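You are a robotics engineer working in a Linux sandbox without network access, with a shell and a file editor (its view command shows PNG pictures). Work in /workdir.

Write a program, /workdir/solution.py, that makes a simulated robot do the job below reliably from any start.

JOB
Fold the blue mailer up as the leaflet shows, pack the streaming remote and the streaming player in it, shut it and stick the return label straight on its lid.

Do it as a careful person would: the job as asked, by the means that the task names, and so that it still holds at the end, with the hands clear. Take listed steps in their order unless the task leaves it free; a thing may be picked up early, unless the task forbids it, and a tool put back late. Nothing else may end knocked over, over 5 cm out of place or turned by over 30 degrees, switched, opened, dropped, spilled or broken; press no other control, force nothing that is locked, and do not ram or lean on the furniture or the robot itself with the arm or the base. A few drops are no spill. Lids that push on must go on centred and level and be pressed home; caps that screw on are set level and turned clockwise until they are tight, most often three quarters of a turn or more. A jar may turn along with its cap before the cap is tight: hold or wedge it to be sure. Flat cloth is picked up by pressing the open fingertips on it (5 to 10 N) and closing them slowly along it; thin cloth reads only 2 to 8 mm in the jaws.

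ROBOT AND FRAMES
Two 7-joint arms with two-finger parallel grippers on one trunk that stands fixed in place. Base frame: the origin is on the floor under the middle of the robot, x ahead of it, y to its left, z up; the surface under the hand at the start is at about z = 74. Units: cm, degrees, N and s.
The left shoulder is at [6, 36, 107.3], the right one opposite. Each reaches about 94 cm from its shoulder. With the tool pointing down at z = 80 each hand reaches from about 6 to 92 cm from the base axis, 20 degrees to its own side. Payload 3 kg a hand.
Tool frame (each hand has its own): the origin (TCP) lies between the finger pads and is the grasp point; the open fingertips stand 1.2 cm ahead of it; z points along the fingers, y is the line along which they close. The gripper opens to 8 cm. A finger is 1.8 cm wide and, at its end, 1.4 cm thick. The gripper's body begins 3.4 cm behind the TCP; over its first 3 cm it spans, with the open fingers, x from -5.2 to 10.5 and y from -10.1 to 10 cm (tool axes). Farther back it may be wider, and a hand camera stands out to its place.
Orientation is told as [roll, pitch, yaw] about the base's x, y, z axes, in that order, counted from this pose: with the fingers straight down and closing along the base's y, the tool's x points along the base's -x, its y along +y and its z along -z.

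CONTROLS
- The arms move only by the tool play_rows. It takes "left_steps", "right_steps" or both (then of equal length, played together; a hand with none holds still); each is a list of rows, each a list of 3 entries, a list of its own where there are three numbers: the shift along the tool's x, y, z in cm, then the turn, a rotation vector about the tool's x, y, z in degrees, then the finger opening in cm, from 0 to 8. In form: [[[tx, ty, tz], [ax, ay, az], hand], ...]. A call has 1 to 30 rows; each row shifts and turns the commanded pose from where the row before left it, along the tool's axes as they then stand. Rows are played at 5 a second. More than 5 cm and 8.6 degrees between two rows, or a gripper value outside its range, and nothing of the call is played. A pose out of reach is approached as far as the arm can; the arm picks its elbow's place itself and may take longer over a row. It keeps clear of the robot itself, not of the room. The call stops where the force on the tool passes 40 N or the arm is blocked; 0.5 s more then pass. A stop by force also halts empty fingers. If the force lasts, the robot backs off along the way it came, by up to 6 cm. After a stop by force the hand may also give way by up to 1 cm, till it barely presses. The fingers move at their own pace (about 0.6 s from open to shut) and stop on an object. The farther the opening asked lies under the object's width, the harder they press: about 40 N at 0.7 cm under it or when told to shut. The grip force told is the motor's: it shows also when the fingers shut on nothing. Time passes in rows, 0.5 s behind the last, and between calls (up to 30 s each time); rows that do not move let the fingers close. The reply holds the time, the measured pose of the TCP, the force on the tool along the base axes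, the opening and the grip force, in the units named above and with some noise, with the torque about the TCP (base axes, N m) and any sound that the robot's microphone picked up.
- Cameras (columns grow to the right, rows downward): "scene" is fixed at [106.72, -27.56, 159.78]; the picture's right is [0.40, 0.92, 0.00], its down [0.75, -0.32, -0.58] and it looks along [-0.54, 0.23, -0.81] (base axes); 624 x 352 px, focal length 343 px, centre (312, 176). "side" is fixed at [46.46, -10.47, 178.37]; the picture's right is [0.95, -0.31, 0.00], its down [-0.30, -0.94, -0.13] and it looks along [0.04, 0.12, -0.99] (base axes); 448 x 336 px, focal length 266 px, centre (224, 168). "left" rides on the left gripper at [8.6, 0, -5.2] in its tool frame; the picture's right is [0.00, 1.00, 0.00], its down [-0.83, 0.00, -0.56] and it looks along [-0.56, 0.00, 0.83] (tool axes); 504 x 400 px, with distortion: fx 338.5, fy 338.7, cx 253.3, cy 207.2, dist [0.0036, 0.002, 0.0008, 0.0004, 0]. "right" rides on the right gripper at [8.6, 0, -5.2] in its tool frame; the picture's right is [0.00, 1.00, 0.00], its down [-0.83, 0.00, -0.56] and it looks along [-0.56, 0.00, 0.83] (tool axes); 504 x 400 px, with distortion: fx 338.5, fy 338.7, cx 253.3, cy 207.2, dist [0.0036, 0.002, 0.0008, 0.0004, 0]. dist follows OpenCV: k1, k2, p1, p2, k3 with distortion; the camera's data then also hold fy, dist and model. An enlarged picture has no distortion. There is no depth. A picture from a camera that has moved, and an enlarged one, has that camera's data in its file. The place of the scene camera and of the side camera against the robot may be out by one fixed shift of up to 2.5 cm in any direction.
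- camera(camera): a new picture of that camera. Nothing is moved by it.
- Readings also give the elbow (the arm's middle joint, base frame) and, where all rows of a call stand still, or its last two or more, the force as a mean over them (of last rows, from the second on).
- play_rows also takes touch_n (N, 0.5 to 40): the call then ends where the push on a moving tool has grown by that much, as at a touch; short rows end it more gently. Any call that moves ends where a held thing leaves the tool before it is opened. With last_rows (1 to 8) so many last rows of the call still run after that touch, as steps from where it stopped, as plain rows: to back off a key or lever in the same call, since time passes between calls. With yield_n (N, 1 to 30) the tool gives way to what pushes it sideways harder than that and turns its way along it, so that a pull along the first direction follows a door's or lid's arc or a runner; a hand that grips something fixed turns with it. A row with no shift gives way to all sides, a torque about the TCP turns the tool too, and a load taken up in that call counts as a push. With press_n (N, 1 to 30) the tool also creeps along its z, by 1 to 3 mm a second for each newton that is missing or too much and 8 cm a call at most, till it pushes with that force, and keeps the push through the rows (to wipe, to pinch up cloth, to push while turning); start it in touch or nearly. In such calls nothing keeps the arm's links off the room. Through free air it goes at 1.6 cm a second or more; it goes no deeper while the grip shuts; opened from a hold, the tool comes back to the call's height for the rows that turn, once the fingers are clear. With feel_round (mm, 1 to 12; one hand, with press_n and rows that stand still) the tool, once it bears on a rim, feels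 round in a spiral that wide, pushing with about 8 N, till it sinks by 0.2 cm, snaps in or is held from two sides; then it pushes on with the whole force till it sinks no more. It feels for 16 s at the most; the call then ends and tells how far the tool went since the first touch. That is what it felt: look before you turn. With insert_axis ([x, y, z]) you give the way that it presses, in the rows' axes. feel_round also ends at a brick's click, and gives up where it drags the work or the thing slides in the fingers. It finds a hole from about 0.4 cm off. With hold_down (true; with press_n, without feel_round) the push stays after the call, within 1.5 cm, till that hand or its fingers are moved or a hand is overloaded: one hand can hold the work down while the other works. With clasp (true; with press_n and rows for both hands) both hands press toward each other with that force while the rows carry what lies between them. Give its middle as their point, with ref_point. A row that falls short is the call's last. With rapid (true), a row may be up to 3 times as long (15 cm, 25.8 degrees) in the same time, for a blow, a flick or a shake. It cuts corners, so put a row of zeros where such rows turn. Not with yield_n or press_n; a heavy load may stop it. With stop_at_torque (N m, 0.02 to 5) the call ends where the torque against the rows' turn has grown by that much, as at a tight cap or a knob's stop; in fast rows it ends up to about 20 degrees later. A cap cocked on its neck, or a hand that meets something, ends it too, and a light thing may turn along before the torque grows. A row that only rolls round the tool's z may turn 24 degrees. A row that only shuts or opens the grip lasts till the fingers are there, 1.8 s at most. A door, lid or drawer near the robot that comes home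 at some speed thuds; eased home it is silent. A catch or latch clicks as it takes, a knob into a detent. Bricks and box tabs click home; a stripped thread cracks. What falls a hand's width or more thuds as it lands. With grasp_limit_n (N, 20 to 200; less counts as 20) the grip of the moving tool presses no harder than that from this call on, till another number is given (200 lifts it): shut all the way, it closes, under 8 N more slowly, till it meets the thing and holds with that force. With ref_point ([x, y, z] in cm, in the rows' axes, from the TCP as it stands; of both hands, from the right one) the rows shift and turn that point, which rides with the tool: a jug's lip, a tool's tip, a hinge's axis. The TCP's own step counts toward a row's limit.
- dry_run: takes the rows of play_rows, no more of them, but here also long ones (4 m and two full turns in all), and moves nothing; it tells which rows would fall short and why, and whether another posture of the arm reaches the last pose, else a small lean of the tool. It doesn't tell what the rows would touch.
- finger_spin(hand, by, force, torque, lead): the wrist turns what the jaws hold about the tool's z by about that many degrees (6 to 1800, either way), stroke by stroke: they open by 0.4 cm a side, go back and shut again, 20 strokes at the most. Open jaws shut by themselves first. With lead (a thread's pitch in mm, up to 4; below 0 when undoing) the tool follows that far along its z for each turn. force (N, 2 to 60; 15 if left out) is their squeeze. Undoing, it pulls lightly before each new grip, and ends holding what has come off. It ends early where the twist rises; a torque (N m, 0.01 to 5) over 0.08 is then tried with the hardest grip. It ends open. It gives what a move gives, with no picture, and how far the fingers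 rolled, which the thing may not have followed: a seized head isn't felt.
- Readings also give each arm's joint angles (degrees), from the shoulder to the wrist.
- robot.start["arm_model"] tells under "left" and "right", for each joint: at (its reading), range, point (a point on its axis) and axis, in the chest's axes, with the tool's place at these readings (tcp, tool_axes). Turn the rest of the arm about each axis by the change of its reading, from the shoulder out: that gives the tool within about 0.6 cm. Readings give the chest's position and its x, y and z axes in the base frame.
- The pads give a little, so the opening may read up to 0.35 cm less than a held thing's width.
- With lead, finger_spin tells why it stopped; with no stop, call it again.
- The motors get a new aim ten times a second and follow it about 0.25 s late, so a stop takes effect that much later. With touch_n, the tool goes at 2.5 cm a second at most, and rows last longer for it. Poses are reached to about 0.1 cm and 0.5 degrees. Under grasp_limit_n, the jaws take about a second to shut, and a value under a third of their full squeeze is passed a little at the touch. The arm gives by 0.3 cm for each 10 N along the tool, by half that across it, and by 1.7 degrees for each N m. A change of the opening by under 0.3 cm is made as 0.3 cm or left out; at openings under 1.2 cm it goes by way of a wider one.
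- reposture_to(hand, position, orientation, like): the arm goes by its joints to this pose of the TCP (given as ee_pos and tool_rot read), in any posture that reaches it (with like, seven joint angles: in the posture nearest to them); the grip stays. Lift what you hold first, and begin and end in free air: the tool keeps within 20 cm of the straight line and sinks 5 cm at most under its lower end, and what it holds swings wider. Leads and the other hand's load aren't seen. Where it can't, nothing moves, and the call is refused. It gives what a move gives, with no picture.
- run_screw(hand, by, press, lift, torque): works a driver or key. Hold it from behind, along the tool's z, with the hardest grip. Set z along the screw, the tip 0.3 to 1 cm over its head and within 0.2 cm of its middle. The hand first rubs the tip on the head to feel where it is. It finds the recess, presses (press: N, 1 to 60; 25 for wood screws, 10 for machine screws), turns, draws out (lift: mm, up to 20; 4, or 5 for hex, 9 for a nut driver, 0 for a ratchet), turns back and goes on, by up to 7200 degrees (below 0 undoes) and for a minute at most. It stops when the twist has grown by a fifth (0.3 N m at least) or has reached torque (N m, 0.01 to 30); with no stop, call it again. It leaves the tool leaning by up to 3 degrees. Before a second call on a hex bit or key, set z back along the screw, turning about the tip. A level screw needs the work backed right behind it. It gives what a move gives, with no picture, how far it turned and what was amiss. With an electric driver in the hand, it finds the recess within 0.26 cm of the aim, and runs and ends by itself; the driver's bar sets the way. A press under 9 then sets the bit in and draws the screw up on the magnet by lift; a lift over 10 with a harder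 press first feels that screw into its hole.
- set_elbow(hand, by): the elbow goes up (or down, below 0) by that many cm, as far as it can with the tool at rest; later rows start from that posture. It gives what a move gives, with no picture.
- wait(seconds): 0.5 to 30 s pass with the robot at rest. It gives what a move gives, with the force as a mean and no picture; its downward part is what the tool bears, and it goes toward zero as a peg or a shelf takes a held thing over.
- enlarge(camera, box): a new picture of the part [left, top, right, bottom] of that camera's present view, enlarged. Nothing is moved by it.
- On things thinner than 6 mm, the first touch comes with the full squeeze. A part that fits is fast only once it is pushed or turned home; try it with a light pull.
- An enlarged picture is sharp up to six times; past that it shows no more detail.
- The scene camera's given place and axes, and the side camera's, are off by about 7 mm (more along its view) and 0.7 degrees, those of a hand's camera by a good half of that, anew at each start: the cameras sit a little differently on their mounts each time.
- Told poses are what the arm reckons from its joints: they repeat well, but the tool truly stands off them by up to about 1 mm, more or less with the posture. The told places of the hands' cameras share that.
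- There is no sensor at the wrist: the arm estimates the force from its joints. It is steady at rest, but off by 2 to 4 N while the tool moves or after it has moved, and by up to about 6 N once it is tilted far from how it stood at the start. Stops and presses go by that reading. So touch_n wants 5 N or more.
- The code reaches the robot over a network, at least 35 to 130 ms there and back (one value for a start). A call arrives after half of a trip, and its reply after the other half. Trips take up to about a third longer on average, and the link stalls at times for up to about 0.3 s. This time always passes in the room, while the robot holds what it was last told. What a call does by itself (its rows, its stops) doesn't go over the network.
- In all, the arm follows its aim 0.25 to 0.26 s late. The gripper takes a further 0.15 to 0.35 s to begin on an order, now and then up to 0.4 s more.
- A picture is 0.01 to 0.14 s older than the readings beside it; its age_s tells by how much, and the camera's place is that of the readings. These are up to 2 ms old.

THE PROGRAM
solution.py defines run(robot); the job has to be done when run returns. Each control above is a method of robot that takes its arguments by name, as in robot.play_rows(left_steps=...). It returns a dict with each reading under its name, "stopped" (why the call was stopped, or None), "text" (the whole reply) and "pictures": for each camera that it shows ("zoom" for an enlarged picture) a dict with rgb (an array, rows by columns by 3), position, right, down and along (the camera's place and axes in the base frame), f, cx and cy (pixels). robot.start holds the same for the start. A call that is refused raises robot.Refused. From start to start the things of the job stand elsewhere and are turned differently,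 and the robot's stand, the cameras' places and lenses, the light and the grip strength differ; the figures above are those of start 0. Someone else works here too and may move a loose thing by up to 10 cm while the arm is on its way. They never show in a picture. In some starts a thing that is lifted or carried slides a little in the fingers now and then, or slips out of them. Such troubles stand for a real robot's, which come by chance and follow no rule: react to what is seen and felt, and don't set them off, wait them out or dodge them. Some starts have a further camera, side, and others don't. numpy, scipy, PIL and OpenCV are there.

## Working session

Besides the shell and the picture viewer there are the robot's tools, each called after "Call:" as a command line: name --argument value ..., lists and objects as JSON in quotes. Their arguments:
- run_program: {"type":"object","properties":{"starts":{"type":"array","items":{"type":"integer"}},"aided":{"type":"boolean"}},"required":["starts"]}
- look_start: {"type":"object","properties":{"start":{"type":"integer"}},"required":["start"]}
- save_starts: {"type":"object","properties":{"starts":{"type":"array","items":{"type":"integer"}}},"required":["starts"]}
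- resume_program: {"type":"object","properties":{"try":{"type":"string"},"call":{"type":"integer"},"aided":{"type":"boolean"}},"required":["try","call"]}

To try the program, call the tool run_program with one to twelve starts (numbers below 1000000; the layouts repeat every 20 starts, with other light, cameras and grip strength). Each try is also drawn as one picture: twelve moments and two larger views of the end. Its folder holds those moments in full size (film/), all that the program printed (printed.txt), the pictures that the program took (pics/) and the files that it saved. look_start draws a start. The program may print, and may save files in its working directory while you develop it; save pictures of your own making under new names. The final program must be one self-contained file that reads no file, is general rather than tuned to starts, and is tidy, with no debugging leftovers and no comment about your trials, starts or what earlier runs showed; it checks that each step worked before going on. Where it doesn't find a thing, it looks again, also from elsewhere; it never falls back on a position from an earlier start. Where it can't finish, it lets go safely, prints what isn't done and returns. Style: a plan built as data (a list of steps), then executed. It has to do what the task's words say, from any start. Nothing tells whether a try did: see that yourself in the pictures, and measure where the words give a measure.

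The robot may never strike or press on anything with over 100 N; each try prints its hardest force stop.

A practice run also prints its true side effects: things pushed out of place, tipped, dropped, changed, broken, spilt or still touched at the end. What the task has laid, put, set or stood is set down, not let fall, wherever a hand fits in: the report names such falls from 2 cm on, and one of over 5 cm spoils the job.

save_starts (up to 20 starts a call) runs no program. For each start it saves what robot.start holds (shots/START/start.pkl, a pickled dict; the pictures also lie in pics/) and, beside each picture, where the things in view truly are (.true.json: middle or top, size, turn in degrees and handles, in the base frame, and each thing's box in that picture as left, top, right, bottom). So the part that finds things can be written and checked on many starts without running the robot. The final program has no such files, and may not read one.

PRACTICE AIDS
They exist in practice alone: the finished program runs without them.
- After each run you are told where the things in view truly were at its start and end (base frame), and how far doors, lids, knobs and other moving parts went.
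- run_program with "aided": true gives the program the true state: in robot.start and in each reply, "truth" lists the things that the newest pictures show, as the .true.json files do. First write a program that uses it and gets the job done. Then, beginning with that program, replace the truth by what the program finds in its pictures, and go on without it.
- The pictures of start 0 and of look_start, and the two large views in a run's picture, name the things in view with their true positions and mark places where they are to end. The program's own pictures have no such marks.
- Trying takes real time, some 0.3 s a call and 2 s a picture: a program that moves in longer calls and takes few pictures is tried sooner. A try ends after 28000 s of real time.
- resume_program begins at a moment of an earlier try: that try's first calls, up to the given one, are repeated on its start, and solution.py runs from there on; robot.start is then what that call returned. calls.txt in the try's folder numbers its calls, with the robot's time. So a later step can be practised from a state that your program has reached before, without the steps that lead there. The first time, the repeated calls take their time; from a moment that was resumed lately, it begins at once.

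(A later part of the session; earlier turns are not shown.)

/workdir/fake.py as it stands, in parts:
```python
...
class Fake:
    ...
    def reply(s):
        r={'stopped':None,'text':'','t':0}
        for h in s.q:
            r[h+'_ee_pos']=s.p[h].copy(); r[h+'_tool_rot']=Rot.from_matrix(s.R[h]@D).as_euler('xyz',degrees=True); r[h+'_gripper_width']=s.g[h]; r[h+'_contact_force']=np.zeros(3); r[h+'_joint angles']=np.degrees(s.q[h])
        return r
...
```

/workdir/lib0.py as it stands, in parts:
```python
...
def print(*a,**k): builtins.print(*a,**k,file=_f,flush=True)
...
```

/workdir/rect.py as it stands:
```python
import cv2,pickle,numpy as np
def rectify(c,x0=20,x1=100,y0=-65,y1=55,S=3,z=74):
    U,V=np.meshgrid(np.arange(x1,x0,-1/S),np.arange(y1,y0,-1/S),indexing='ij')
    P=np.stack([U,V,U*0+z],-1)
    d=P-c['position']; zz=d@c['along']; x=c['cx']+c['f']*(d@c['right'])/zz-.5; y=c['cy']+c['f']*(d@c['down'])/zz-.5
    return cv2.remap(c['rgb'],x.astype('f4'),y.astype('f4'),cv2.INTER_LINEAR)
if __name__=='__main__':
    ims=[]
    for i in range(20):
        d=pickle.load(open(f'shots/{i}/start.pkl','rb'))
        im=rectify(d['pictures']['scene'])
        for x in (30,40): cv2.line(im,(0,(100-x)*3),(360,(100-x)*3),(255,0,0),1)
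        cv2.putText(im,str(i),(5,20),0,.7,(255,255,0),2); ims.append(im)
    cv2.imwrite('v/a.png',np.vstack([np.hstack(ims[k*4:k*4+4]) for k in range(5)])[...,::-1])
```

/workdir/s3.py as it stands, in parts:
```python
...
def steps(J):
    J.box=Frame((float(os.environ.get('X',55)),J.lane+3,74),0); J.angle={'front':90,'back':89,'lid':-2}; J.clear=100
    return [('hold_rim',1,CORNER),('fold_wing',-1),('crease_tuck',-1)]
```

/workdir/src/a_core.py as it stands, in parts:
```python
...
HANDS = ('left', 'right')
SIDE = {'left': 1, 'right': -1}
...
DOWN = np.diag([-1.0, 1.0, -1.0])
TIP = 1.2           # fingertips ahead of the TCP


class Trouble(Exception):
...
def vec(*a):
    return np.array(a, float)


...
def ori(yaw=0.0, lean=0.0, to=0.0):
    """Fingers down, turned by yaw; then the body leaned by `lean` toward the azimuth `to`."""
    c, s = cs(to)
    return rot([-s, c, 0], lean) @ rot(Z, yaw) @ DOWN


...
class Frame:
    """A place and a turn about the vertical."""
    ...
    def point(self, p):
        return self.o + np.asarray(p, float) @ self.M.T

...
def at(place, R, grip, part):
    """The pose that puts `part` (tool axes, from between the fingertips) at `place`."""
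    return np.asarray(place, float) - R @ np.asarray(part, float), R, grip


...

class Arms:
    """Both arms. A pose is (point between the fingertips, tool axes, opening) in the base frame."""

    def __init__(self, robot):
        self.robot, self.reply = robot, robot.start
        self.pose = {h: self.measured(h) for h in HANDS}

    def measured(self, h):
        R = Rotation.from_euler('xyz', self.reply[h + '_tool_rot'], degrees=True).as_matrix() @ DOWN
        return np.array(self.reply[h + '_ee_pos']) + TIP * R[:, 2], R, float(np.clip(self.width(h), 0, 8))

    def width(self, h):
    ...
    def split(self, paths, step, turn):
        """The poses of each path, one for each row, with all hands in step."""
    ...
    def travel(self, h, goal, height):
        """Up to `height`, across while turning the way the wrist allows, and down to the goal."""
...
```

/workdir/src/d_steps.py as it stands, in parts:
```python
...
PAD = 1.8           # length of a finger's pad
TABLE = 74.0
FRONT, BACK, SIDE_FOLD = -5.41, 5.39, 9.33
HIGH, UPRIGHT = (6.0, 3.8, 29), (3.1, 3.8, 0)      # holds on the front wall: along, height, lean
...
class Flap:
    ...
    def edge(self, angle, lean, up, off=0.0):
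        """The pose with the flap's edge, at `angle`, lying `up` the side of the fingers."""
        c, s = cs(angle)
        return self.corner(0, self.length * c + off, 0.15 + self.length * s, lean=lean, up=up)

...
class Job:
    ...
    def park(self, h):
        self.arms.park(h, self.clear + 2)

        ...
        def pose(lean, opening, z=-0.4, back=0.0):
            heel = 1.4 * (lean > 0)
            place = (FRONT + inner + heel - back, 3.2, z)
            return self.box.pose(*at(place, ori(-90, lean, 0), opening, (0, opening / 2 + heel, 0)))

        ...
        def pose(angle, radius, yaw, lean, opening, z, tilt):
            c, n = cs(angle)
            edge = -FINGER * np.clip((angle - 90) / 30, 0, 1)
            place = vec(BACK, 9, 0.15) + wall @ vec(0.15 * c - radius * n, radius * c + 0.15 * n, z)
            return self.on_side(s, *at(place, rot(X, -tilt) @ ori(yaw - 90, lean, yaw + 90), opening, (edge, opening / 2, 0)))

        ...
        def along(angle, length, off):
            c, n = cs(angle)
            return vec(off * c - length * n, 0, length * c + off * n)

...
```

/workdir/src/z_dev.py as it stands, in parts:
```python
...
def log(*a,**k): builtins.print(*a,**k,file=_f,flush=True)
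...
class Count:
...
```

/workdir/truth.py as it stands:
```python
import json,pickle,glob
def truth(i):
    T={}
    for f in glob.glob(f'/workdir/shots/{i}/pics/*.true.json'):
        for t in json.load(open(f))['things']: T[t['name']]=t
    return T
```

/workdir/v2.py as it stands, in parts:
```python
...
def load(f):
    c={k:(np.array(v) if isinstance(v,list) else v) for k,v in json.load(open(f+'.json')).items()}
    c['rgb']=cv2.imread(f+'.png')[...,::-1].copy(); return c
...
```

View /workdir/v/a.png

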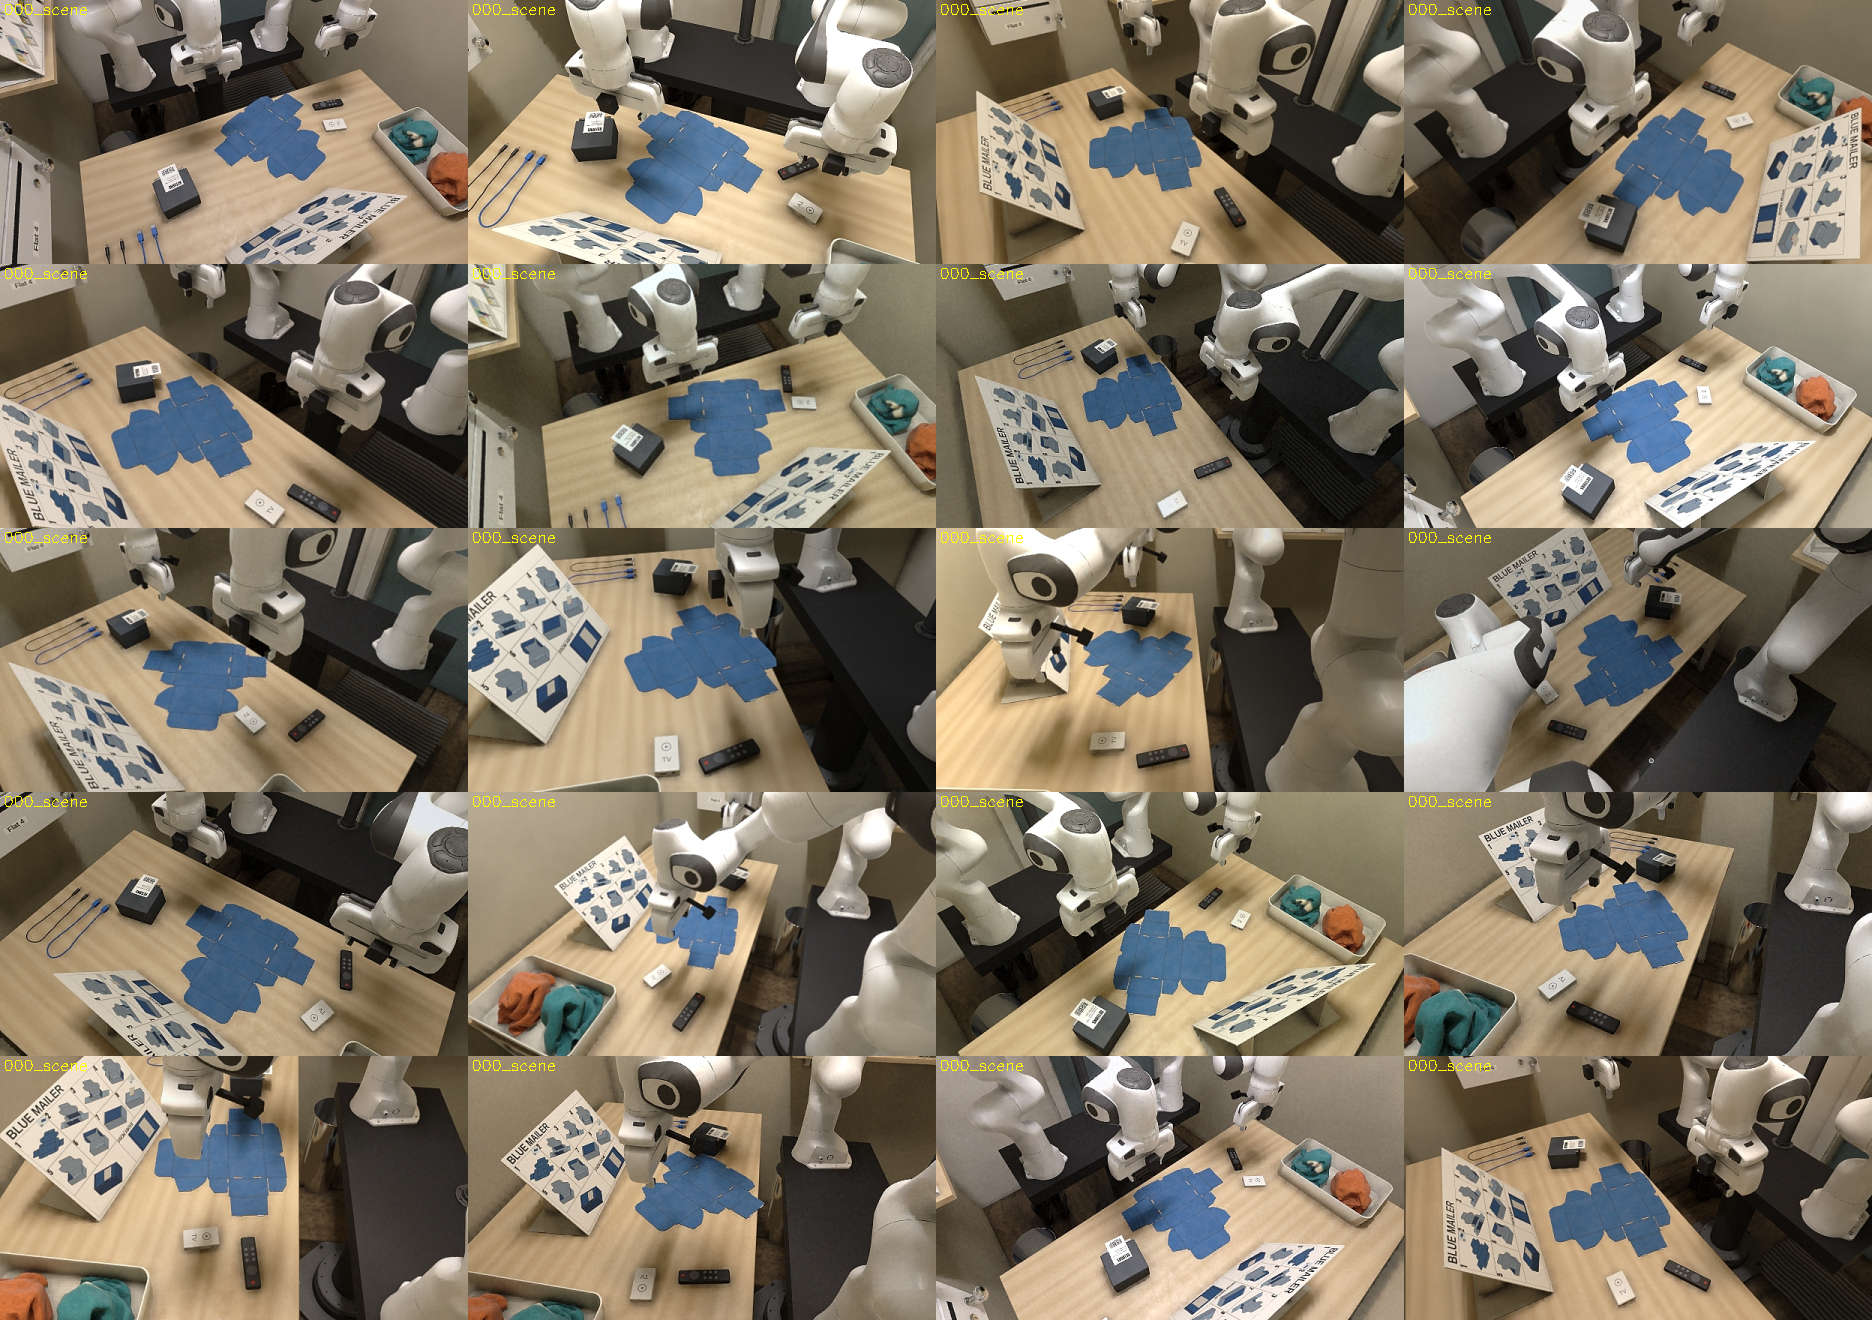

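```bash
cd /workdir && cat runs/075*/pics/676_zoom.json; echo; cat runs/075*/pics/675_scene.json; echo; python3 - <<'E'
from truth import truth
import pickle,numpy as np
for i in range(20):
    T=truth(i); d=pickle.load(open(f'shots/{i}/start.pkl','rb'))
    print(i,'L',np.round(d['left_ee_pos']),'R',np.round(d['right_ee_pos']),[(n[:12],t['centre']) for n,t in T.items() if not n.startswith(('blue mailer','stream','return')) and 'centre' in t])
E
```

```text
{"position": [98.6, 18.91, 164.76], "right": [-0.546, 0.8378, 0.0], "down": [0.7159, 0.4665, -0.5195], "along": [-0.4353, -0.2836, -0.8545], "f": 1787.1, "cx": 224.0, "cy": 107.3, "age_s": 0.083}
{"position": [98.6, 18.91, 164.76], "right": [-0.546, 0.8378, 0.0], "down": [0.7159, 0.4665, -0.5195], "along": [-0.4353, -0.2836, -0.8545], "f": 416.3, "cx": 312.0, "cy": 176.0, "age_s": 0.079}
0 L [ 49.  36. 100.] R [ 51. -14. 104.] []
1 L [56. 35. 99.] R [ 60. -12. 104.] [('label feeder', [55.1, -30.0, 77.7]), ('teal t-shirt', [72.9, 53.3, 78.1]), ('mailer leafl', [85.4, -2.2, 87.3])]
2 L [ 53.  19. 103.] R [ 44. -31. 104.] [('label feeder', [54.6, -45.8, 77.7])]
3 L [ 45.  31. 100.] R [ 56. -20. 108.] [('label feeder', [60.5, -28.6, 77.7])]
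4 L [52. 23. 98.] R [ 46. -27. 105.] [('label feeder', [65.1, -38.6, 77.7])]
5 L [ 62.  26. 104.] R [ 58. -15. 101.] [('label feeder', [63.9, -33.4, 77.7])]
6 L [ 48.   5. 100.] R [ 56. -39.  98.] [('label feeder', [69.5, -49.1, 77.7])]
7 L [ 59.  32. 101.] R [ 56. -22. 100.] [('label feeder', [68.3, -37.6, 77.7])]
8 L [ 67.  18. 108.] R [ 63. -27. 100.] [('label feeder', [67.4, -44.1, 77.7])]
9 L [ 51.  22. 104.] R [ 55. -25. 105.] [('label feeder', [56.4, -40.3, 77.7])]
10 L [63. 22. 98.] R [ 49. -21. 100.] [('label feeder', [50.0, -37.1, 77.7])]
11 L [57. 20. 98.] R [ 56. -32.  98.] [('label feeder', [55.3, -41.5, 77.7])]
12 L [ 60.  25. 108.] R [ 54. -25. 103.] [('label feeder', [63.4, -43.1, 77.7])]
13 L [55. 26. 98.] R [ 53. -20. 108.] [('label feeder', [55.1, -35.2, 77.7])]
14 L [ 59.  35. 100.] R [ 57. -15. 106.] [('label feeder', [65.4, -29.9, 77.7])]
15 L [ 57.  30. 104.] R [ 55. -20. 104.] [('label feeder', [61.2, -30.1, 77.7])]
16 L [ 53.  18. 108.] R [ 49. -21. 100.] [('label feeder', [49.0, -43.4, 77.7])]
17 L [ 50.  18. 102.] R [ 49. -24. 105.] [('label feeder', [46.4, -35.4, 77.7])]
18 L [61. 28. 99.] R [ 56. -16. 102.] [('label feeder', [66.1, -35.1, 77.7])]
19 L [ 48.  22. 102.] R [ 54. -28. 106.] [('label feeder', [68.7, -38.4, 77.7])]
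```

```bash
cd /workdir && cat > v3.py <<'E'
import cv2,pickle,numpy as np
from rect import rectify
ims=[]
for i in range(20):
    d=pickle.load(open(f'shots/{i}/start.pkl','rb'))
    a=rectify(d['pictures']['scene'],20,110,-100,90,2.4); b=rectify(d['pictures']['side'],20,110,-100,90,2.4)
    im=np.where(a.sum(2,keepdims=True)>0,a,b)
    for y in (-80,-60,60): cv2.line(im,(int((90-y)*2.4),0),(int((90-y)*2.4),300),(255,0,0),1)
    cv2.putText(im,str(i),(5,20),0,.7,(255,255,0),2); ims.append(im)
cv2.imwrite('v/a.png',np.vstack([np.hstack(ims[k*4:k*4+4]) for k in range(5)])[...,::-1])
E
python3 v3.py
```

```text
(no output)
```

View /workdir/v/a.png

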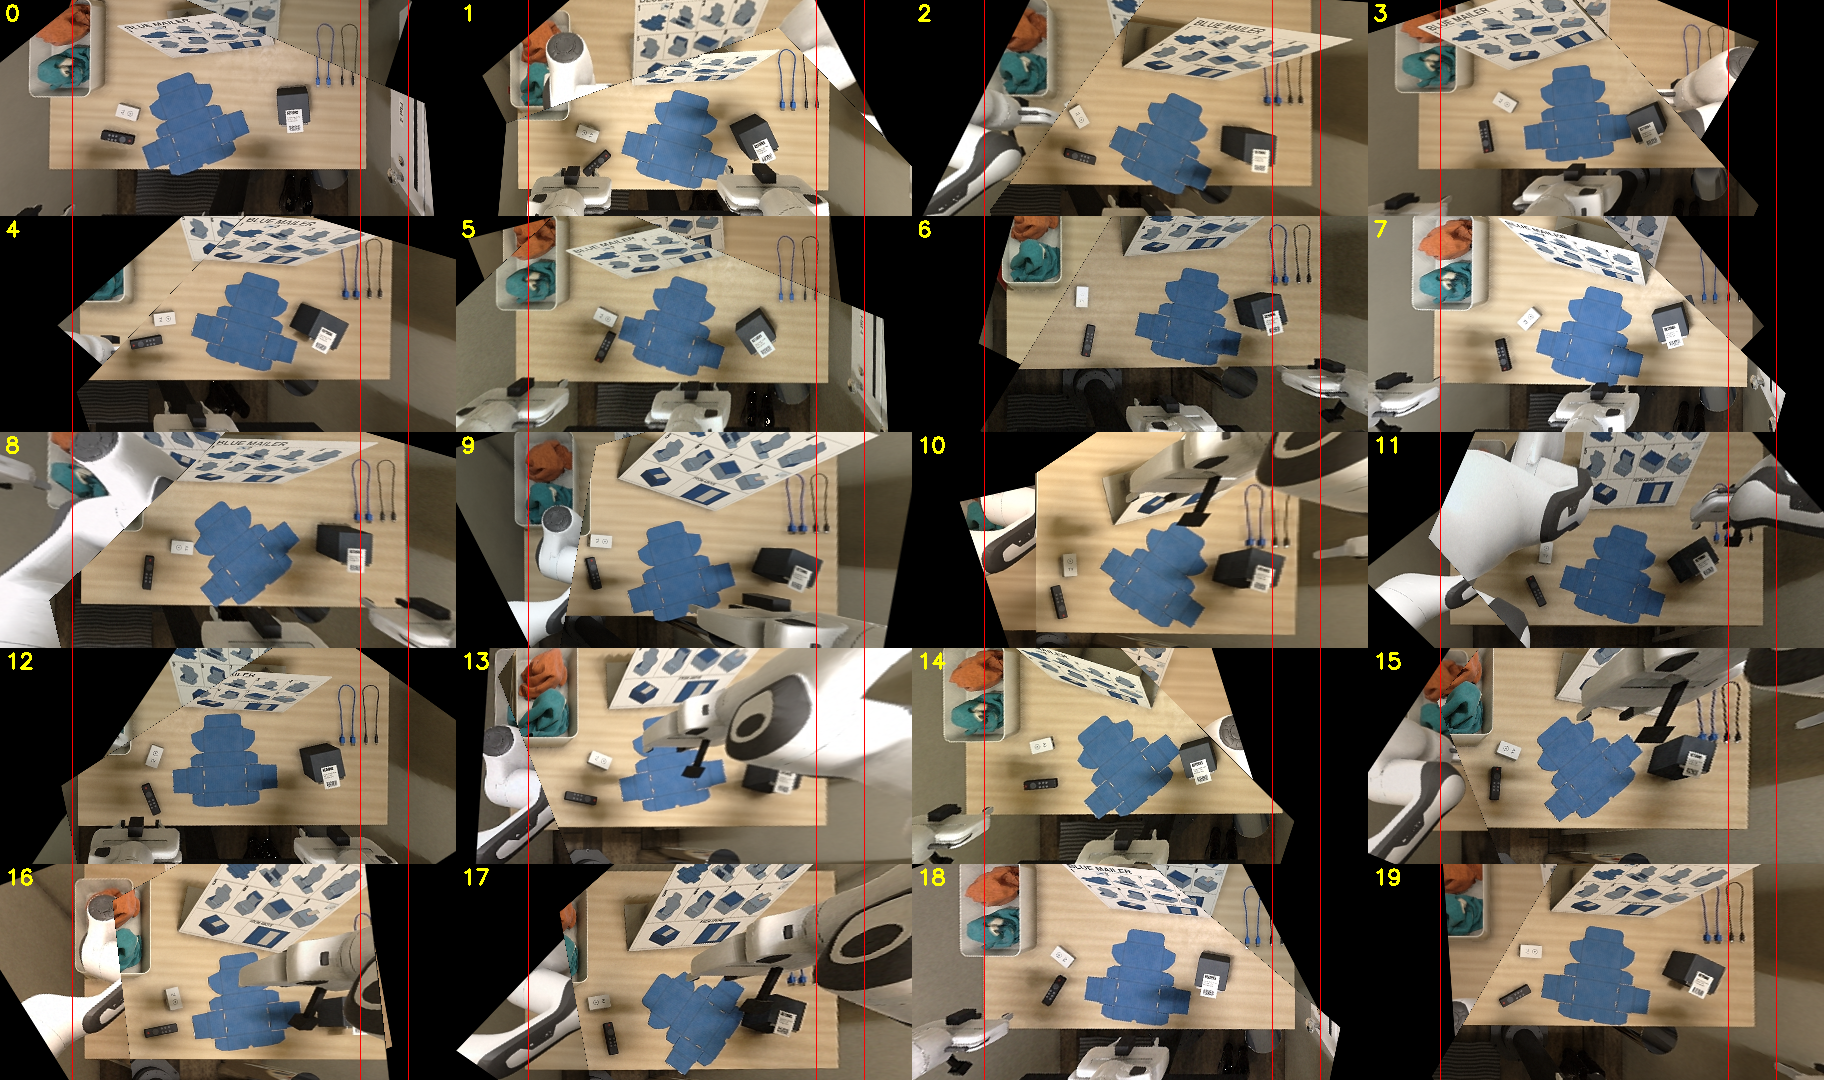

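```bash
cd /workdir && cat > src/b_eyes.py <<'E'


# ---------------------------------------------------------------- seeing

LENS, LENS_AXIS = vec(8.6, 0, -6.4), vec(-0.56, 0, 0.83)       # a hand's camera, from between its fingertips
HAND_BALLS = [(0, y, -7.5, 4.3) for y in (-7.5, -4, 0, 4, 7.5)] + [(8.8, 0, -7.5, 3), (5, 0, -9.5, 2.2), (0, 0, -13, 7.5), (0, 0, -20, 7.5)]


def arm_balls(reply, h, fingers_only):
    """Balls (x, y, z, radius) that cover an arm."""
    tip, R, opening = reading(reply, h)
    balls = [(0, s * (opening / 2 + y), z, r) for s in (1, -1) for y, z, r in ((0.7, -0.8, 1.5), (1, -2.2, 1.7), (1.2, -3.8, 2))]
    balls = [(*(tip + R @ b[:3]), b[3]) for b in balls + ([] if fingers_only else HAND_BALLS)]
    if not fingers_only:
        elbow, wrist = np.array(reply[h + '_elbow']), tip - 22 * R[:, 2]
        joints = (wrist, elbow, vec(6, 36 * SIDE[h], 107), vec(6, 36 * SIDE[h], TABLE))
        balls += [(*p, 11.5) for a, b in zip(joints, joints[1:]) for p in np.linspace(a, b, 8)]
    return np.array(balls)


class View:
    """A picture, its camera, and which part of it no arm can be hiding."""

    def __init__(self, name, picture, reply, mount):
        self.name, self.mount = name, mount
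        self.place = np.array(picture['position'])
        self.axes = np.array([picture[k] for k in ('right', 'down', 'along')])
        self.f, self.centre = vec(picture['f'], picture.get('fy', picture['f'])), vec(picture['cx'], picture['cy']) - 0.5
        rgb = np.ascontiguousarray(picture['rgb'])
        if 'dist' in picture:
            K = np.array([[self.f[0], 0, self.centre[0]], [0, self.f[1], self.centre[1]], [0, 0, 1]])
            rgb = cv2.undistort(rgb, K, np.array(picture['dist'], float))
        self.rgb = cv2.GaussianBlur(rgb.astype(np.float32), (0, 0), 0.8)
        self.free = np.zeros(rgb.shape[:2], np.uint8)
        self.free[3:-3, 3:-3] = 1
        for h in HANDS:
            balls = arm_balls(reply, h, h == name)
            for (x, y), depth, r in zip(self.project(balls[:, :3]), self.local(balls[:, :3])[:, 2], balls[:, 3]):
                if depth > r:
                    slant = np.hypot(1, np.linalg.norm((vec(x, y) - self.centre) / self.f))
                    cv2.circle(self.free, (int(x), int(y)), int(self.f[0] * r * min(slant, 1.5) / depth), 0, -1)

    def camera(self):
        """The camera's place and axes, corrected for how it sits on its mount."""
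        error = self.mount[self.name]
        return self.place + error[:3] @ self.axes, cv2.Rodrigues(np.radians(error[3:]))[0] @ self.axes

    def local(self, points):
        place, axes = self.camera()
        return (points - place) @ axes.T

    def project(self, points):
        p = self.local(points)
        return self.centre + self.f * p[..., :2] / np.maximum(p[..., 2:], 1.0)

    def sample(self, image, pixels):
        pixels = pixels.astype(np.float32)
        return cv2.remap(image, pixels[..., 0], pixels[..., 1], cv2.INTER_LINEAR)

    def scale(self, point):
        """Pixels to a centimetre at that point."""
        return self.f[0] / np.linalg.norm(point - self.place)


def cover(shape, outlines, zoom=1.0):
    """A mask of the polygons, which are given in pixels."""
    mask = np.zeros(shape, np.uint8)
    for outline in outlines:
        cv2.fillPoly(mask, [np.rint(outline * (16 * zoom)).astype(np.int32)], 1, shift=4)
    return mask


class Fit:
    """Matches a shape to pictures. The shape turns a state and an eye's place into polygons."""

    def __init__(self, shape, views, signal, mask):
        self.shape, self.views = shape, views
        self.signals = [signal(v.rgb) for v in views]
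        self.masks = [mask(v.rgb) for v in views]

    def outlines(self, view, state):
        faces = self.shape(state, view.place)
        return np.split(view.project(np.vstack(faces)), np.cumsum([len(f) for f in faces])[:-1])

    def scorer(self, state):
        """A function of the state: the area (cm², summed over the views) that the shape covers rightly, less what it covers wrongly."""
        middle, votes = vec(state['x'], state['y'], TABLE), []
        for view, mask in zip(self.views, self.masks):
            zoom = min(1.0, 3.5 / view.scale(middle))
            vote = cv2.warpAffine(np.where(mask, 1.0, -1.0).astype(np.float32) * view.free, np.diag([zoom, zoom, 1])[:2],
                                  tuple(int(n * zoom) for n in mask.shape[::-1]))
            votes.append((view, zoom, vote / (zoom * view.scale(middle)) ** 2))
        return lambda s: sum(float(np.vdot(vote, cover(vote.shape, self.outlines(view, s), zoom))) for view, zoom, vote in votes)

    def search(self, state, spread, rounds=(1.0, 1.0, 0.5, 0.25, 0.12)):
        """Rough fit: try each value in turn over its spread, in ever finer steps."""
        score, guess = self.scorer(state), state

        def worth(s):
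            return score(s) - sum(((s[k] - guess[k]) / spread[k]) ** 2 for k in spread)

        best = worth(state)
        for fine in rounds:
            for key, width in spread.items():
                for trial in [{**state, key: state[key] + d * width * fine / 4} for d in (-4, -3, -2, -1, 1, 2, 3, 4)]:
                    value = worth(trial)
                    if value > best:
                        best, state = value, trial
        return state

    def edges(self, k, state, reach):
        """Points along the silhouette (as weights on the corners), their normals, and where the picture has its edge."""
        view, outlines = self.views[k], self.outlines(self.views[k], state)
        scale, first, rows = view.scale(vec(state['x'], state['y'], TABLE)), 0, []
        for outline in outlines:
            side = np.roll(outline, -1, 0) - outline
            outward = np.sign(np.sum(outline[:, 0] * side[:, 1] - outline[:, 1] * side[:, 0]))
            for i, length in enumerate(np.linalg.norm(side, axis=1)):
                n = int(min(length / (0.5 * scale), 60))
                rows += [(first + i, first + (i + 1) % len(side), (j + 0.5) / n, *(outward * vec(side[i, 1], -side[i, 0]) / length)) for j in range(n)]
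            first += len(side)
        rows, corners = np.array(rows).reshape(-1, 5), np.vstack(outlines)
        a, b, f, normal = rows[:, 0].astype(int), rows[:, 1].astype(int), rows[:, 2:3], rows[:, 3:]
        points = corners[a] * (1 - f) + corners[b] * f
        offsets = np.arange(-int(reach * scale) - 3, int(reach * scale) + 4)
        lines = points[:, None] + normal[:, None] * offsets[:, None]
        covered = view.sample(cover(view.free.shape, outlines), lines)
        keep = ~covered[:, offsets >= 2].any(1) & view.sample(view.free, lines).all(1)
        profile = view.sample(self.signals[k], lines)
        drop = profile[:, :-2] - profile[:, 2:]
        peak = np.argmax(drop[:, 1:-1] * (1 - 0.4 * np.abs(offsets[2:-2]) / offsets[-1]), axis=1) + 1
        left, mid, right = (drop[np.arange(len(peak)), peak + d] for d in (-1, 0, 1))
        keep &= (mid > 8) & (mid >= left) & (mid >= right)
        found = offsets[peak + 1] + 0.5 * (left - right) / np.minimum(left - 2 * mid + right, -1e-3)
        return [x[keep] for x in (a, b, f, normal / scale, points + normal * found[:, None])]

    def refine(self, state, spread, mounts=(), reaches=(0.8, 0.8, 0.5, 0.5, 0.3, 0.3)):
        """Fine fit on the edges; the mounts of the named cameras are fitted along. Also returns how many edge points agree."""
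        keys, mount = list(spread), self.views[0].mount
        sigma = np.concatenate([[spread[k] for k in keys]] + [[0.5 if c in HANDS else 2.0] * 3 + [0.7] * 3 for c in mounts])
        prior = np.concatenate([[state[k] for k in keys], np.zeros(6 * len(mounts))])
        x = np.concatenate([prior[:len(keys)]] + [mount[c] for c in mounts])

        def unpack(x):
            mount.update(zip(mounts, x[len(keys):].reshape(-1, 6)))
            return {**state, **dict(zip(keys, x))}

        def misses(x):
            s, out = unpack(x), []
            for view, (a, b, f, normal, target) in zip(self.views, edges):
                corners = view.project(np.vstack(self.shape(s, view.place)))
                out.append(np.sum((corners[a] * (1 - f) + corners[b] * f - target) * normal, axis=1))
            return np.concatenate(out)

        for reach in reaches:
            edges = [self.edges(k, unpack(x), reach) for k in range(len(self.views))]
            miss = misses(x)
            J = np.array([misses(x + step) - miss for step in np.eye(len(x)) * 0.01]).T * 100
            move = np.zeros(len(x))
            for _ in range(5):
                weight = 1 / (1 + ((miss + J @ move) / (reach / 3)) ** 2) ** 2 / 0.2 ** 2
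                move = -np.linalg.solve(J.T * weight @ J + np.diag(sigma ** -2), J.T @ (weight * miss) + (x - prior) / sigma ** 2)
            x = x + move
        return unpack(x), int(np.sum(np.abs(misses(x)) < 0.15))
E
python3 - <<'E'
s=open('src/a_core.py').read()
s=s.replace('''    def measured(self, h):
        R = Rotation.from_euler('xyz', self.reply[h + '_tool_rot'], degrees=True).as_matrix() @ DOWN
        return np.array(self.reply[h + '_ee_pos']) + TIP * R[:, 2], R, float(np.clip(self.width(h), 0, 8))
''','''    def measured(self, h):
        return reading(self.reply, h)
''').replace('''class Arms:''','''def reading(reply, h):
    """The pose of a hand as the robot tells it."""
    R = Rotation.from_euler('xyz', reply[h + '_tool_rot'], degrees=True).as_matrix() @ DOWN
    return np.array(reply[h + '_ee_pos']) + TIP * R[:, 2], R, float(np.clip(reply[h + '_gripper_width'], 0, 8))


class Arms:''').replace('TIP = 1.2           # fingertips ahead of the TCP\n','TIP = 1.2           # fingertips ahead of the TCP\nTABLE = 74.0\n')
open('src/a_core.py','w').write(s)
s=open('src/d_steps.py').read().replace('TABLE = 74.0\n','')
open('src/d_steps.py','w').write(s)
E
cat > src/y_run.py <<'E'


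import pickle
def run(robot):
    robot=Count(robot)
    J=type('J',(Job,Dev),{})(robot); arms=J.arms; out=[]
    def snap(tag,c):
        r=robot.camera(camera=c); out.append((tag,c,r)); pickle.dump(out,open('views.pkl','wb'))
    T={t['name']:t for t in robot.start['truth']}; m=T['blue mailer']; B=Frame((*m['centre'][:2],74),m['yaw']+90); mid=B.point((6,0,0))
    for h in HANDS: J.park(h)
    snap('park','scene')
    if 'side' in robot.start['pictures']: snap('park','side')
    for h in HANDS:
        s=SIDE[h]; snap('park',h)
        for tag,tgt,R,d in (('side',mid+(-3,0,0),ori(-90*s),46),('near',mid,ori(0,15,0),48),('top',mid,ori(-45*s,20,-45*s),48)):
            arms.travel(h,at(tgt,R,8.0,LENS+d*LENS_AXIS),104); snap(tag,h); log(h,tag,arms.pose[h][0],arms.reply[h+'_joint angles'])
        tgt=vec(B.o[0]+2,B.o[1]+33*s,74)
        arms.travel(h,at(tgt,ori(0,15,0),8.0,LENS+46*LENS_AXIS),104); snap('things',h)
        J.park(h)
E
./mk
```

```text
(no output)
```

Call:
run_program --starts '[0,10,6,17]' --aided true

```text
start 0: the program ran to its end; ended at 35 s after 28 calls; force stops 0; side effects: none; picture: runs/076_start0/film.png
truly, at the start (base frame, cm): blue mailer middle [52.8, 6.0, 74.1], turned -70.0 degrees; streaming remote middle [54.1, 37.2, 74.8], turned 170.0 degrees; blue mailer inside top [53.1, 6.1, 74.3], turned -70.0 degrees; streaming player middle [64.4, 33.2, 74.8], turned 165.0 degrees; return label middle [64.3, -33.9, 81.5], turned -85.0 degrees; blue mailer left inner wall middle [46.2, 23.6, 74.1], turned to 0.0 degrees (shut 90.0, open 0.0); blue mailer left wall top middle [47.3, 20.6, 74.1], turned to 0.0 degrees (shut 90.0, open 0.0); blue mailer right front ear middle [49.0, -7.5, 74.1], turned to -0.0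 degrees (shut 90.0, open 0.0); blue mailer right inner wall middle [59.3, -11.6, 74.1], turned to 0.0 degrees (shut 90.0, open 0.0); blue mailer right wall top middle [58.2, -8.6, 74.1], turned to 0.0 degrees (shut 90.0, open 0.0); blue mailer left back ear middle [56.5, 19.5, 74.1], turned to 0.0 degrees (shut 90.0, open 0.0); blue mailer right outer wall middle [57.0, -5.5, 74.1], turned to -0.0 degrees (shut 90.0, open 0.0); blue mailer left outer wall middle [48.5, 17.5, 74.1], turned to -0.0 degrees (shut 90.0, open 0.0); blue mailer left lid wing middle [64.7, 21.5, 74.1], turned to 0.0 degrees (shut 90.0, open 0.0); blue mailer front wall middle [45.0, 3.1, 74.1], turned to 0.0 degrees (shut 90.0, open 0.0); blue mailer left front ear middle [41.1, 13.8, 74.1], turned to -0.0 degrees (shut 90.0, open 0.0)
truly, at the end (base frame, cm): blue mailer middle [52.8, 6.0, 74.1], turned -70.0 degrees; streaming remote middle [54.1, 37.2, 74.8], turned 170.0 degrees; blue mailer inside top [53.1, 6.1, 74.3], turned -70.0 degrees; streaming player middle [64.4, 33.2, 74.8], turned 165.0 degrees; return label middle [64.3, -33.9, 81.5], turned -85.0 degrees; bottom letter boxes door middle [74.7, -60.6, 107.0], turned to 0.0 degrees (shut 0.0, open 105.0); label feeder middle [68.3, -33.5, 77.7], turned -85.0 degrees; blue mailer left inner wall middle [46.2, 23.6, 74.1], turned to 0.0 degrees (shut 90.0, open 0.0); blue mailer left wall top middle [47.3, 20.6, 74.1], turned to 0.0 degrees (shut 90.0, open 0.0); blue mailer left outer wall middle [48.5, 17.5, 74.1], turned to -0.0 degrees (shut 90.0, open 0.0); blue mailer left back ear middle [56.5, 19.5, 74.1], turned to 0.0 degrees (shut 90.0, open 0.0); dispenser leaflet middle [9.0, -67.9, 118.3], turned -180.0 degrees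; blue mailer left lid wing middle [64.7, 21.5, 74.1], turned to 0.0 degrees (shut 90.0, open 0.0); network plug middle [76.6, -43.8, 74.6], turned 90.0 degrees; network plug middle [76.6, -48.2, 74.6], turned 90.0 degrees
truly, parts that move: blue mailer left inner wall turns from 90 (shut) to 0 (open) degrees: 0 at the start, 0 to 0 on the way, 0 at the end; blue mailer left wall top turns from 90 (shut) to 0 (open) degrees: 0 at the start, 0 to 0 on the way, 0 at the end; blue mailer right front ear turns from 90 (shut) to 0 (open) degrees: -0 at the start, -0 to -0 on the way, -0 at the end; blue mailer right inner wall turns from 90 (shut) to 0 (open) degrees: 0 at the start, 0 to 0 on the way, 0 at the end; blue mailer right wall top turns from 90 (shut) to 0 (open) degrees: 0 at the start, 0 to 0 on the way, 0 at the end; blue mailer left back ear turns from 90 (shut) to 0 (open) degrees: 0 at the start, 0 to 0 on the way, 0 at the end; blue mailer right outer wall turns from 90 (shut) to 0 (open) degrees: -0 at the start, -0 to -0 on the way, -0 at the end; blue mailer left outer wall turns from 90 (shut) to 0 (open) degrees: -0 at the start, -0 to -0 on the way, -0 at the end

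start 10: the program ran to its end; ended at 38 s after 28 calls; force stops 0; side effects: none; picture: runs/076_start10/film.png
truly, at the start (base frame, cm): blue mailer middle [43.6, -6.7, 74.1], turned -123.0 degrees; streaming remote middle [37.6, 30.4, 74.8], turned 104.0 degrees; blue mailer inside top [43.9, -6.9, 74.3], turned -123.0 degrees; streaming player middle [52.0, 26.8, 74.8], turned -85.0 degrees; return label middle [46.1, -36.0, 81.5], turned -105.0 degrees; blue mailer right back ear middle [44.4, -20.7, 74.1], turned to 0.0 degrees (shut 90.0, open 0.0); blue mailer right lid wing middle [52.0, -24.4, 74.1], turned to 0.0 degrees (shut 90.0, open 0.0); blue mailer back wall middle [50.6, -11.2, 74.1], turned to -0.0 degrees (shut 90.0, open 0.0); label feeder middle [50.0, -37.1, 77.7], turned -105.0 degrees; blue mailer lid middle [57.5, -15.7, 74.1], turned to -0.0 degrees (shut 90.0, open 0.0); blue mailer right outer wall middle [37.0, -17.1, 74.1], turned to -0.0 degrees (shut 90.0, open 0.0); blue mailer left inner wall middle [53.8, 9.1, 74.1], turned to 0.0 degrees (shut 90.0, open 0.0); blue mailer right wall top middle [35.2, -19.8, 74.1], turned to 0.0 degrees (shut 90.0, open 0.0); blue mailer right inner wall middle [33.4, -22.6, 74.1], turned to 0.0 degrees (shut 90.0, open 0.0); blue mailer tuck flap middle [64.1, -19.9, 74.1], turned to -0.0 degrees (shut 90.0, open 0.0); blue mailer left wall top middle [52.0, 6.4, 74.1], turned to 0.0 degrees (shut 90.0, open 0.0)
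truly, at the end (base frame, cm): blue mailer middle [43.6, -6.7, 74.1], turned -123.0 degrees; streaming remote middle [37.6, 30.4, 74.8], turned 104.0 degrees; blue mailer inside top [43.9, -6.9, 74.3], turned -123.0 degrees; streaming player middle [52.0, 26.8, 74.8], turned -85.0 degrees; return label middle [46.1, -36.0, 81.5], turned -105.0 degrees; bottom letter boxes door middle [59.7, -60.6, 107.0], turned to 0.0 degrees (shut 0.0, open 105.0); label feeder middle [50.0, -37.1, 77.7], turned -105.0 degrees; network plug middle [61.6, -43.8, 74.6], turned 90.0 degrees; network plug middle [61.6, -48.2, 74.6], turned 90.0 degrees; power plug middle [61.8, -53.8, 74.5], turned 90.0 degrees; teal t-shirt middle [68.0, 53.3, 78.1], its own corners (two of the hem, then the upper outer ends) [[74.4, 53.3, 74.6], [68.3, 53.0, 74.6], [64.5, 62.7, 74.6], [73.0, 45.2, 74.6]], the middle of its top edge [60.5, 56.2, 75.1], 18% lying open; power plug middle [61.8, -58.2, 74.5], turned 90.0 degrees; blue mailer right lid wing middle [52.0, -24.4, 74.1], turned to 0.0 degrees (shut 90.0, open 0.0); blue mailer right back ear middle [44.4, -20.7, 74.1], turned to 0.0 degrees (shut 90.0, open 0.0); blue mailer right inner wall middle [33.4, -22.6, 74.1], turned to 0.0 degrees (shut 90.0, open 0.0); blue mailer right wall top middle [35.2, -19.8, 74.1], turned to 0.0 degrees (shut 90.0, open 0.0)
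truly, parts that move: blue mailer right back ear turns from 90 (shut) to 0 (open) degrees: 0 at the start, 0 to 0 on the way, 0 at the end; blue mailer right lid wing turns from 90 (shut) to 0 (open) degrees: 0 at the start, 0 to 0 on the way, 0 at the end; blue mailer back wall turns from 90 (shut) to 0 (open) degrees: -0 at the start, -0 to -0 on the way, -0 at the end; blue mailer lid turns from 90 (shut) to 0 (open) degrees: -0 at the start, -0 to -0 on the way, -0 at the end; blue mailer right outer wall turns from 90 (shut) to 0 (open) degrees: -0 at the start, -0 to -0 on the way, -0 at the end; blue mailer left inner wall turns from 90 (shut) to 0 (open) degrees: 0 at the start, 0 to 0 on the way, 0 at the end; blue mailer right wall top turns from 90 (shut) to 0 (open) degrees: 0 at the start, 0 to 0 on the way, 0 at the end; blue mailer right inner wall turns from 90 (shut) to 0 (open) degrees: 0 at the start, 0 to 0 on the way, 0 at the end

start 6: the program crashed; ended at 15 s after 10 calls; force stops 0; side effects: none; picture: runs/076_start6/film.png
truly, at the start (base frame, cm): blue mailer middle [59.4, -23.2, 74.1], turned -102.0 degrees; streaming remote middle [57.5, 18.6, 74.8], turned 78.0 degrees; blue mailer inside top [59.8, -23.3, 74.3], turned -102.0 degrees; streaming player middle [75.7, 21.1, 74.8], turned -93.0 degrees; return label middle [65.6, -50.1, 81.5], turned -75.0 degrees; blue mailer right wall top middle [56.1, -38.4, 74.1], turned to 0.0 degrees (shut 90.0, open 0.0); blue mailer right inner wall middle [55.4, -41.5, 74.1], turned to 0.0 degrees (shut 90.0, open 0.0); blue mailer right outer wall middle [56.8, -35.2, 74.1], turned to -0.0 degrees (shut 90.0, open 0.0); blue mailer right back ear middle [65.0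, -36.0, 74.1], turned to 0.0 degrees (shut 90.0, open 0.0); blue mailer right front ear middle [49.0, -32.5, 74.1], turned to -0.0 degrees (shut 90.0, open 0.0); label feeder middle [69.5, -49.1, 77.7], turned -75.0 degrees; blue mailer right lid wing middle [73.4, -36.8, 74.1], turned to 0.0 degrees (shut 90.0, open 0.0); blue mailer back wall middle [67.6, -25.0, 74.1], turned to -0.0 degrees (shut 90.0, open 0.0); blue mailer front wall middle [51.3, -21.4, 74.1], turned to 0.0 degrees (shut 90.0, open 0.0); blue mailer left front ear middle [53.8, -10.3, 74.1], turned to -0.0 degrees (shut 90.0, open 0.0); blue mailer left inner wall middle [63.5, -4.8, 74.1], turned to 0.0 degrees (shut 90.0, open 0.0)
truly, at the end (base frame, cm): blue mailer middle [59.4, -23.2, 74.1], turned -102.0 degrees; streaming remote middle [57.5, 18.6, 74.8], turned 78.0 degrees; blue mailer inside top [59.8, -23.3, 74.3], turned -102.0 degrees; streaming player middle [75.7, 21.1, 74.8], turned -93.0 degrees; return label middle [65.6, -50.1, 81.5], turned -75.0 degrees; blue mailer right inner wall middle [55.4, -41.5, 74.1], turned to 0.0 degrees (shut 90.0, open 0.0); blue mailer right wall top middle [56.1, -38.4, 74.1], turned to 0.0 degrees (shut 90.0, open 0.0); blue mailer right front ear middle [49.0, -32.5, 74.1], turned to -0.0 degrees (shut 90.0, open 0.0); blue mailer right outer wall middle [56.8, -35.2, 74.1], turned to -0.0 degrees (shut 90.0, open 0.0); blue mailer left outer wall middle [62.1, -11.2, 74.1], turned to -0.0 degrees (shut 90.0, open 0.0); blue mailer left front ear middle [53.8, -10.3, 74.1], turned to -0.0 degrees (shut 90.0, open 0.0); blue mailer left wall top middle [62.8, -7.9, 74.1], turned to 0.0 degrees (shut 90.0, open 0.0); blue mailer front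 wall middle [51.3, -21.4, 74.1], turned to 0.0 degrees (shut 90.0, open 0.0); blue mailer left back ear middle [69.9, -13.8, 74.1], turned to 0.0 degrees (shut 90.0, open 0.0); blue mailer back wall middle [67.6, -25.0, 74.1], turned to -0.0 degrees (shut 90.0, open 0.0); blue mailer left inner wall middle [63.5, -4.8, 74.1], turned to 0.0 degrees (shut 90.0, open 0.0)
truly, parts that move: blue mailer right wall top turns from 90 (shut) to 0 (open) degrees: 0 at the start, 0 to 0 on the way, 0 at the end; blue mailer right inner wall turns from 90 (shut) to 0 (open) degrees: 0 at the start, 0 to 0 on the way, 0 at the end; blue mailer right outer wall turns from 90 (shut) to 0 (open) degrees: -0 at the start, -0 to -0 on the way, -0 at the end; blue mailer right back ear turns from 90 (shut) to 0 (open) degrees: 0 at the start, 0 to 0 on the way, 0 at the end; blue mailer right front ear turns from 90 (shut) to 0 (open) degrees: -0 at the start, -0 to -0 on the way, -0 at the end; blue mailer right lid wing turns from 90 (shut) to 0 (open) degrees: 0 at the start, 0 to 0 on the way, 0 at the end; blue mailer back wall turns from 90 (shut) to 0 (open) degrees: -0 at the start, -0 to -0 on the way, -0 at the end; blue mailer front wall turns from 90 (shut) to 0 (open) degrees: 0 at the start, 0 to 0 on the way, 0 at the end
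Traceback (most recent call last):
  File "solution.py", line 956, in run
    arms.travel(h,at(tgt,R,8.0,LENS+d*LENS_AXIS),104); snap(tag,h); log(h,tag,arms.pose[h][0],arms.reply[h+'_joint angles'])
    ~~~~~~~~~~~^^^^^^^^^^^^^^^^^^^^^^^^^^^^^^^^^^^^^^
  File "solution.py", line 198, in travel
    self.settle(h, path + [goal], step=4.0)
    ~~~~~~~~~~~^^^^^^^^^^^^^^^^^^^^^^^^^^^^
  File "solution.py", line 152, in settle
    self.move(h, path, rest=2, **options)
    ~~~~~~~~~^^^^^^^^^^^^^^^^^^^^^^^^^^^^
  File "solution.py", line 148, in move
    self.both({h: path}, **options)
    ~~~~~~~~~^^^^^^^^^^^^^^^^^^^^^^
  File "solution.py", line 145, in both
    raise Trouble(stopped)
<run_path>.Trouble: out of reach, approached as far as the arm can: row 7 (row 7: the arm is stretched; short by 1.0 cm and 5.0 degrees)

start 17: the program ran to its end; ended at 39 s after 28 calls; force stops 0; side effects: none; picture: runs/076_start17/film.png
truly, at the start (base frame, cm): blue mailer middle [43.7, -13.6, 74.2], turned -36.0 degrees; streaming remote middle [38.3, 25.6, 74.8], turned -79.0 degrees; blue mailer inside top [43.9, -13.2, 74.3], turned -36.0 degrees; streaming player middle [52.9, 30.4, 74.8], turned 9.0 degrees; return label middle [42.5, -34.2, 81.5], turned -107.0 degrees; label feeder middle [46.4, -35.4, 77.7], turned -107.0 degrees; blue mailer right front ear middle [48.1, -26.9, 74.2], turned to -0.0 degrees (shut 90.0, open 0.0); blue mailer left lid wing middle [44.9, 6.0, 74.2], turned to 0.0 degrees (shut 90.0, open 0.0); blue mailer right outer wall middle [53.7, -20.7, 74.2], turned to -0.0 degrees (shut 90.0, open 0.0); blue mailer tuck flap middle [57.8, 6.3, 74.1], turned to 0.0 degrees (shut 90.0, open 0.0); blue mailer right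 wall top middle [56.4, -22.6, 74.2], turned to 0.0 degrees (shut 90.0, open 0.0); blue mailer right inner wall middle [59.0, -24.5, 74.2], turned to 0.0 degrees (shut 90.0, open 0.0); blue mailer front wall middle [38.8, -20.3, 74.2], turned to 0.0 degrees (shut 90.0, open 0.0); blue mailer lid middle [53.3, -0.1, 74.2], turned to 0.0 degrees (shut 90.0, open 0.0); blue mailer right back ear middle [57.7, -13.5, 74.2], turned to -0.0 degrees (shut 90.0, open 0.0); blue mailer left back ear middle [39.2, -0.3, 74.2], turned to 0.0 degrees (shut 90.0, open 0.0)
truly, at the end (base frame, cm): blue mailer middle [43.7, -13.6, 74.2], turned -36.0 degrees; streaming remote middle [38.3, 25.6, 74.8], turned -79.0 degrees; blue mailer inside top [43.9, -13.2, 74.3], turned -36.0 degrees; streaming player middle [52.9, 30.4, 74.8], turned 9.0 degrees; return label middle [42.5, -34.2, 81.5], turned -107.0 degrees; label feeder middle [46.4, -35.4, 77.7], turned -107.0 degrees; network plug middle [61.6, -48.8, 74.6], turned 90.0 degrees; teal t-shirt middle [67.9, 48.3, 78.1], its own corners (two of the hem, then the upper outer ends) [[74.4, 48.3, 74.6], [68.3, 48.1, 74.6], [64.5, 57.7, 74.6], [73.0, 40.2, 74.6]], the middle of its top edge [60.4, 51.2, 75.1], 18% lying open; network plug middle [61.6, -53.2, 74.6], turned 90.0 degrees; blue mailer right front ear middle [48.1, -26.9, 74.2], turned to -0.0 degrees (shut 90.0, open 0.0); power plug middle [61.8, -58.8, 74.5], turned 90.0 degrees; blue mailer right inner wall middle [59.0, -24.5, 74.2], turned to 0.0 degrees (shut 90.0, open 0.0); blue mailer right wall top middle [56.4, -22.6, 74.2], turned to 0.0 degrees (shut 90.0, open 0.0); power plug middle [61.8, -63.2, 74.5], turned 90.0 degrees; blue mailer right outer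 wall middle [53.7, -20.7, 74.2], turned to -0.0 degrees (shut 90.0, open 0.0); blue mailer front wall middle [38.8, -20.3, 74.2], turned to 0.0 degrees (shut 90.0, open 0.0)
truly, parts that move: blue mailer right front ear turns from 90 (shut) to 0 (open) degrees: -0 at the start, -0 to -0 on the way, -0 at the end; blue mailer left lid wing turns from 90 (shut) to 0 (open) degrees: 0 at the start, 0 to 0 on the way, 0 at the end; blue mailer right outer wall turns from 90 (shut) to 0 (open) degrees: -0 at the start, -0 to -0 on the way, -0 at the end; blue mailer tuck flap turns from 90 (shut) to 0 (open) degrees: 0 at the start, 0 to 0 on the way, 0 at the end; blue mailer right wall top turns from 90 (shut) to 0 (open) degrees: 0 at the start, 0 to 0 on the way, 0 at the end; blue mailer right inner wall turns from 90 (shut) to 0 (open) degrees: 0 at the start, 0 to 0 on the way, 0 at the end; blue mailer front wall turns from 90 (shut) to 0 (open) degrees: 0 at the start, 0 to 0 on the way, 0 at the end; blue mailer lid turns from 90 (shut) to 0 (open) degrees: 0 at the start, 0 to 0 on the way, 0 at the end
```

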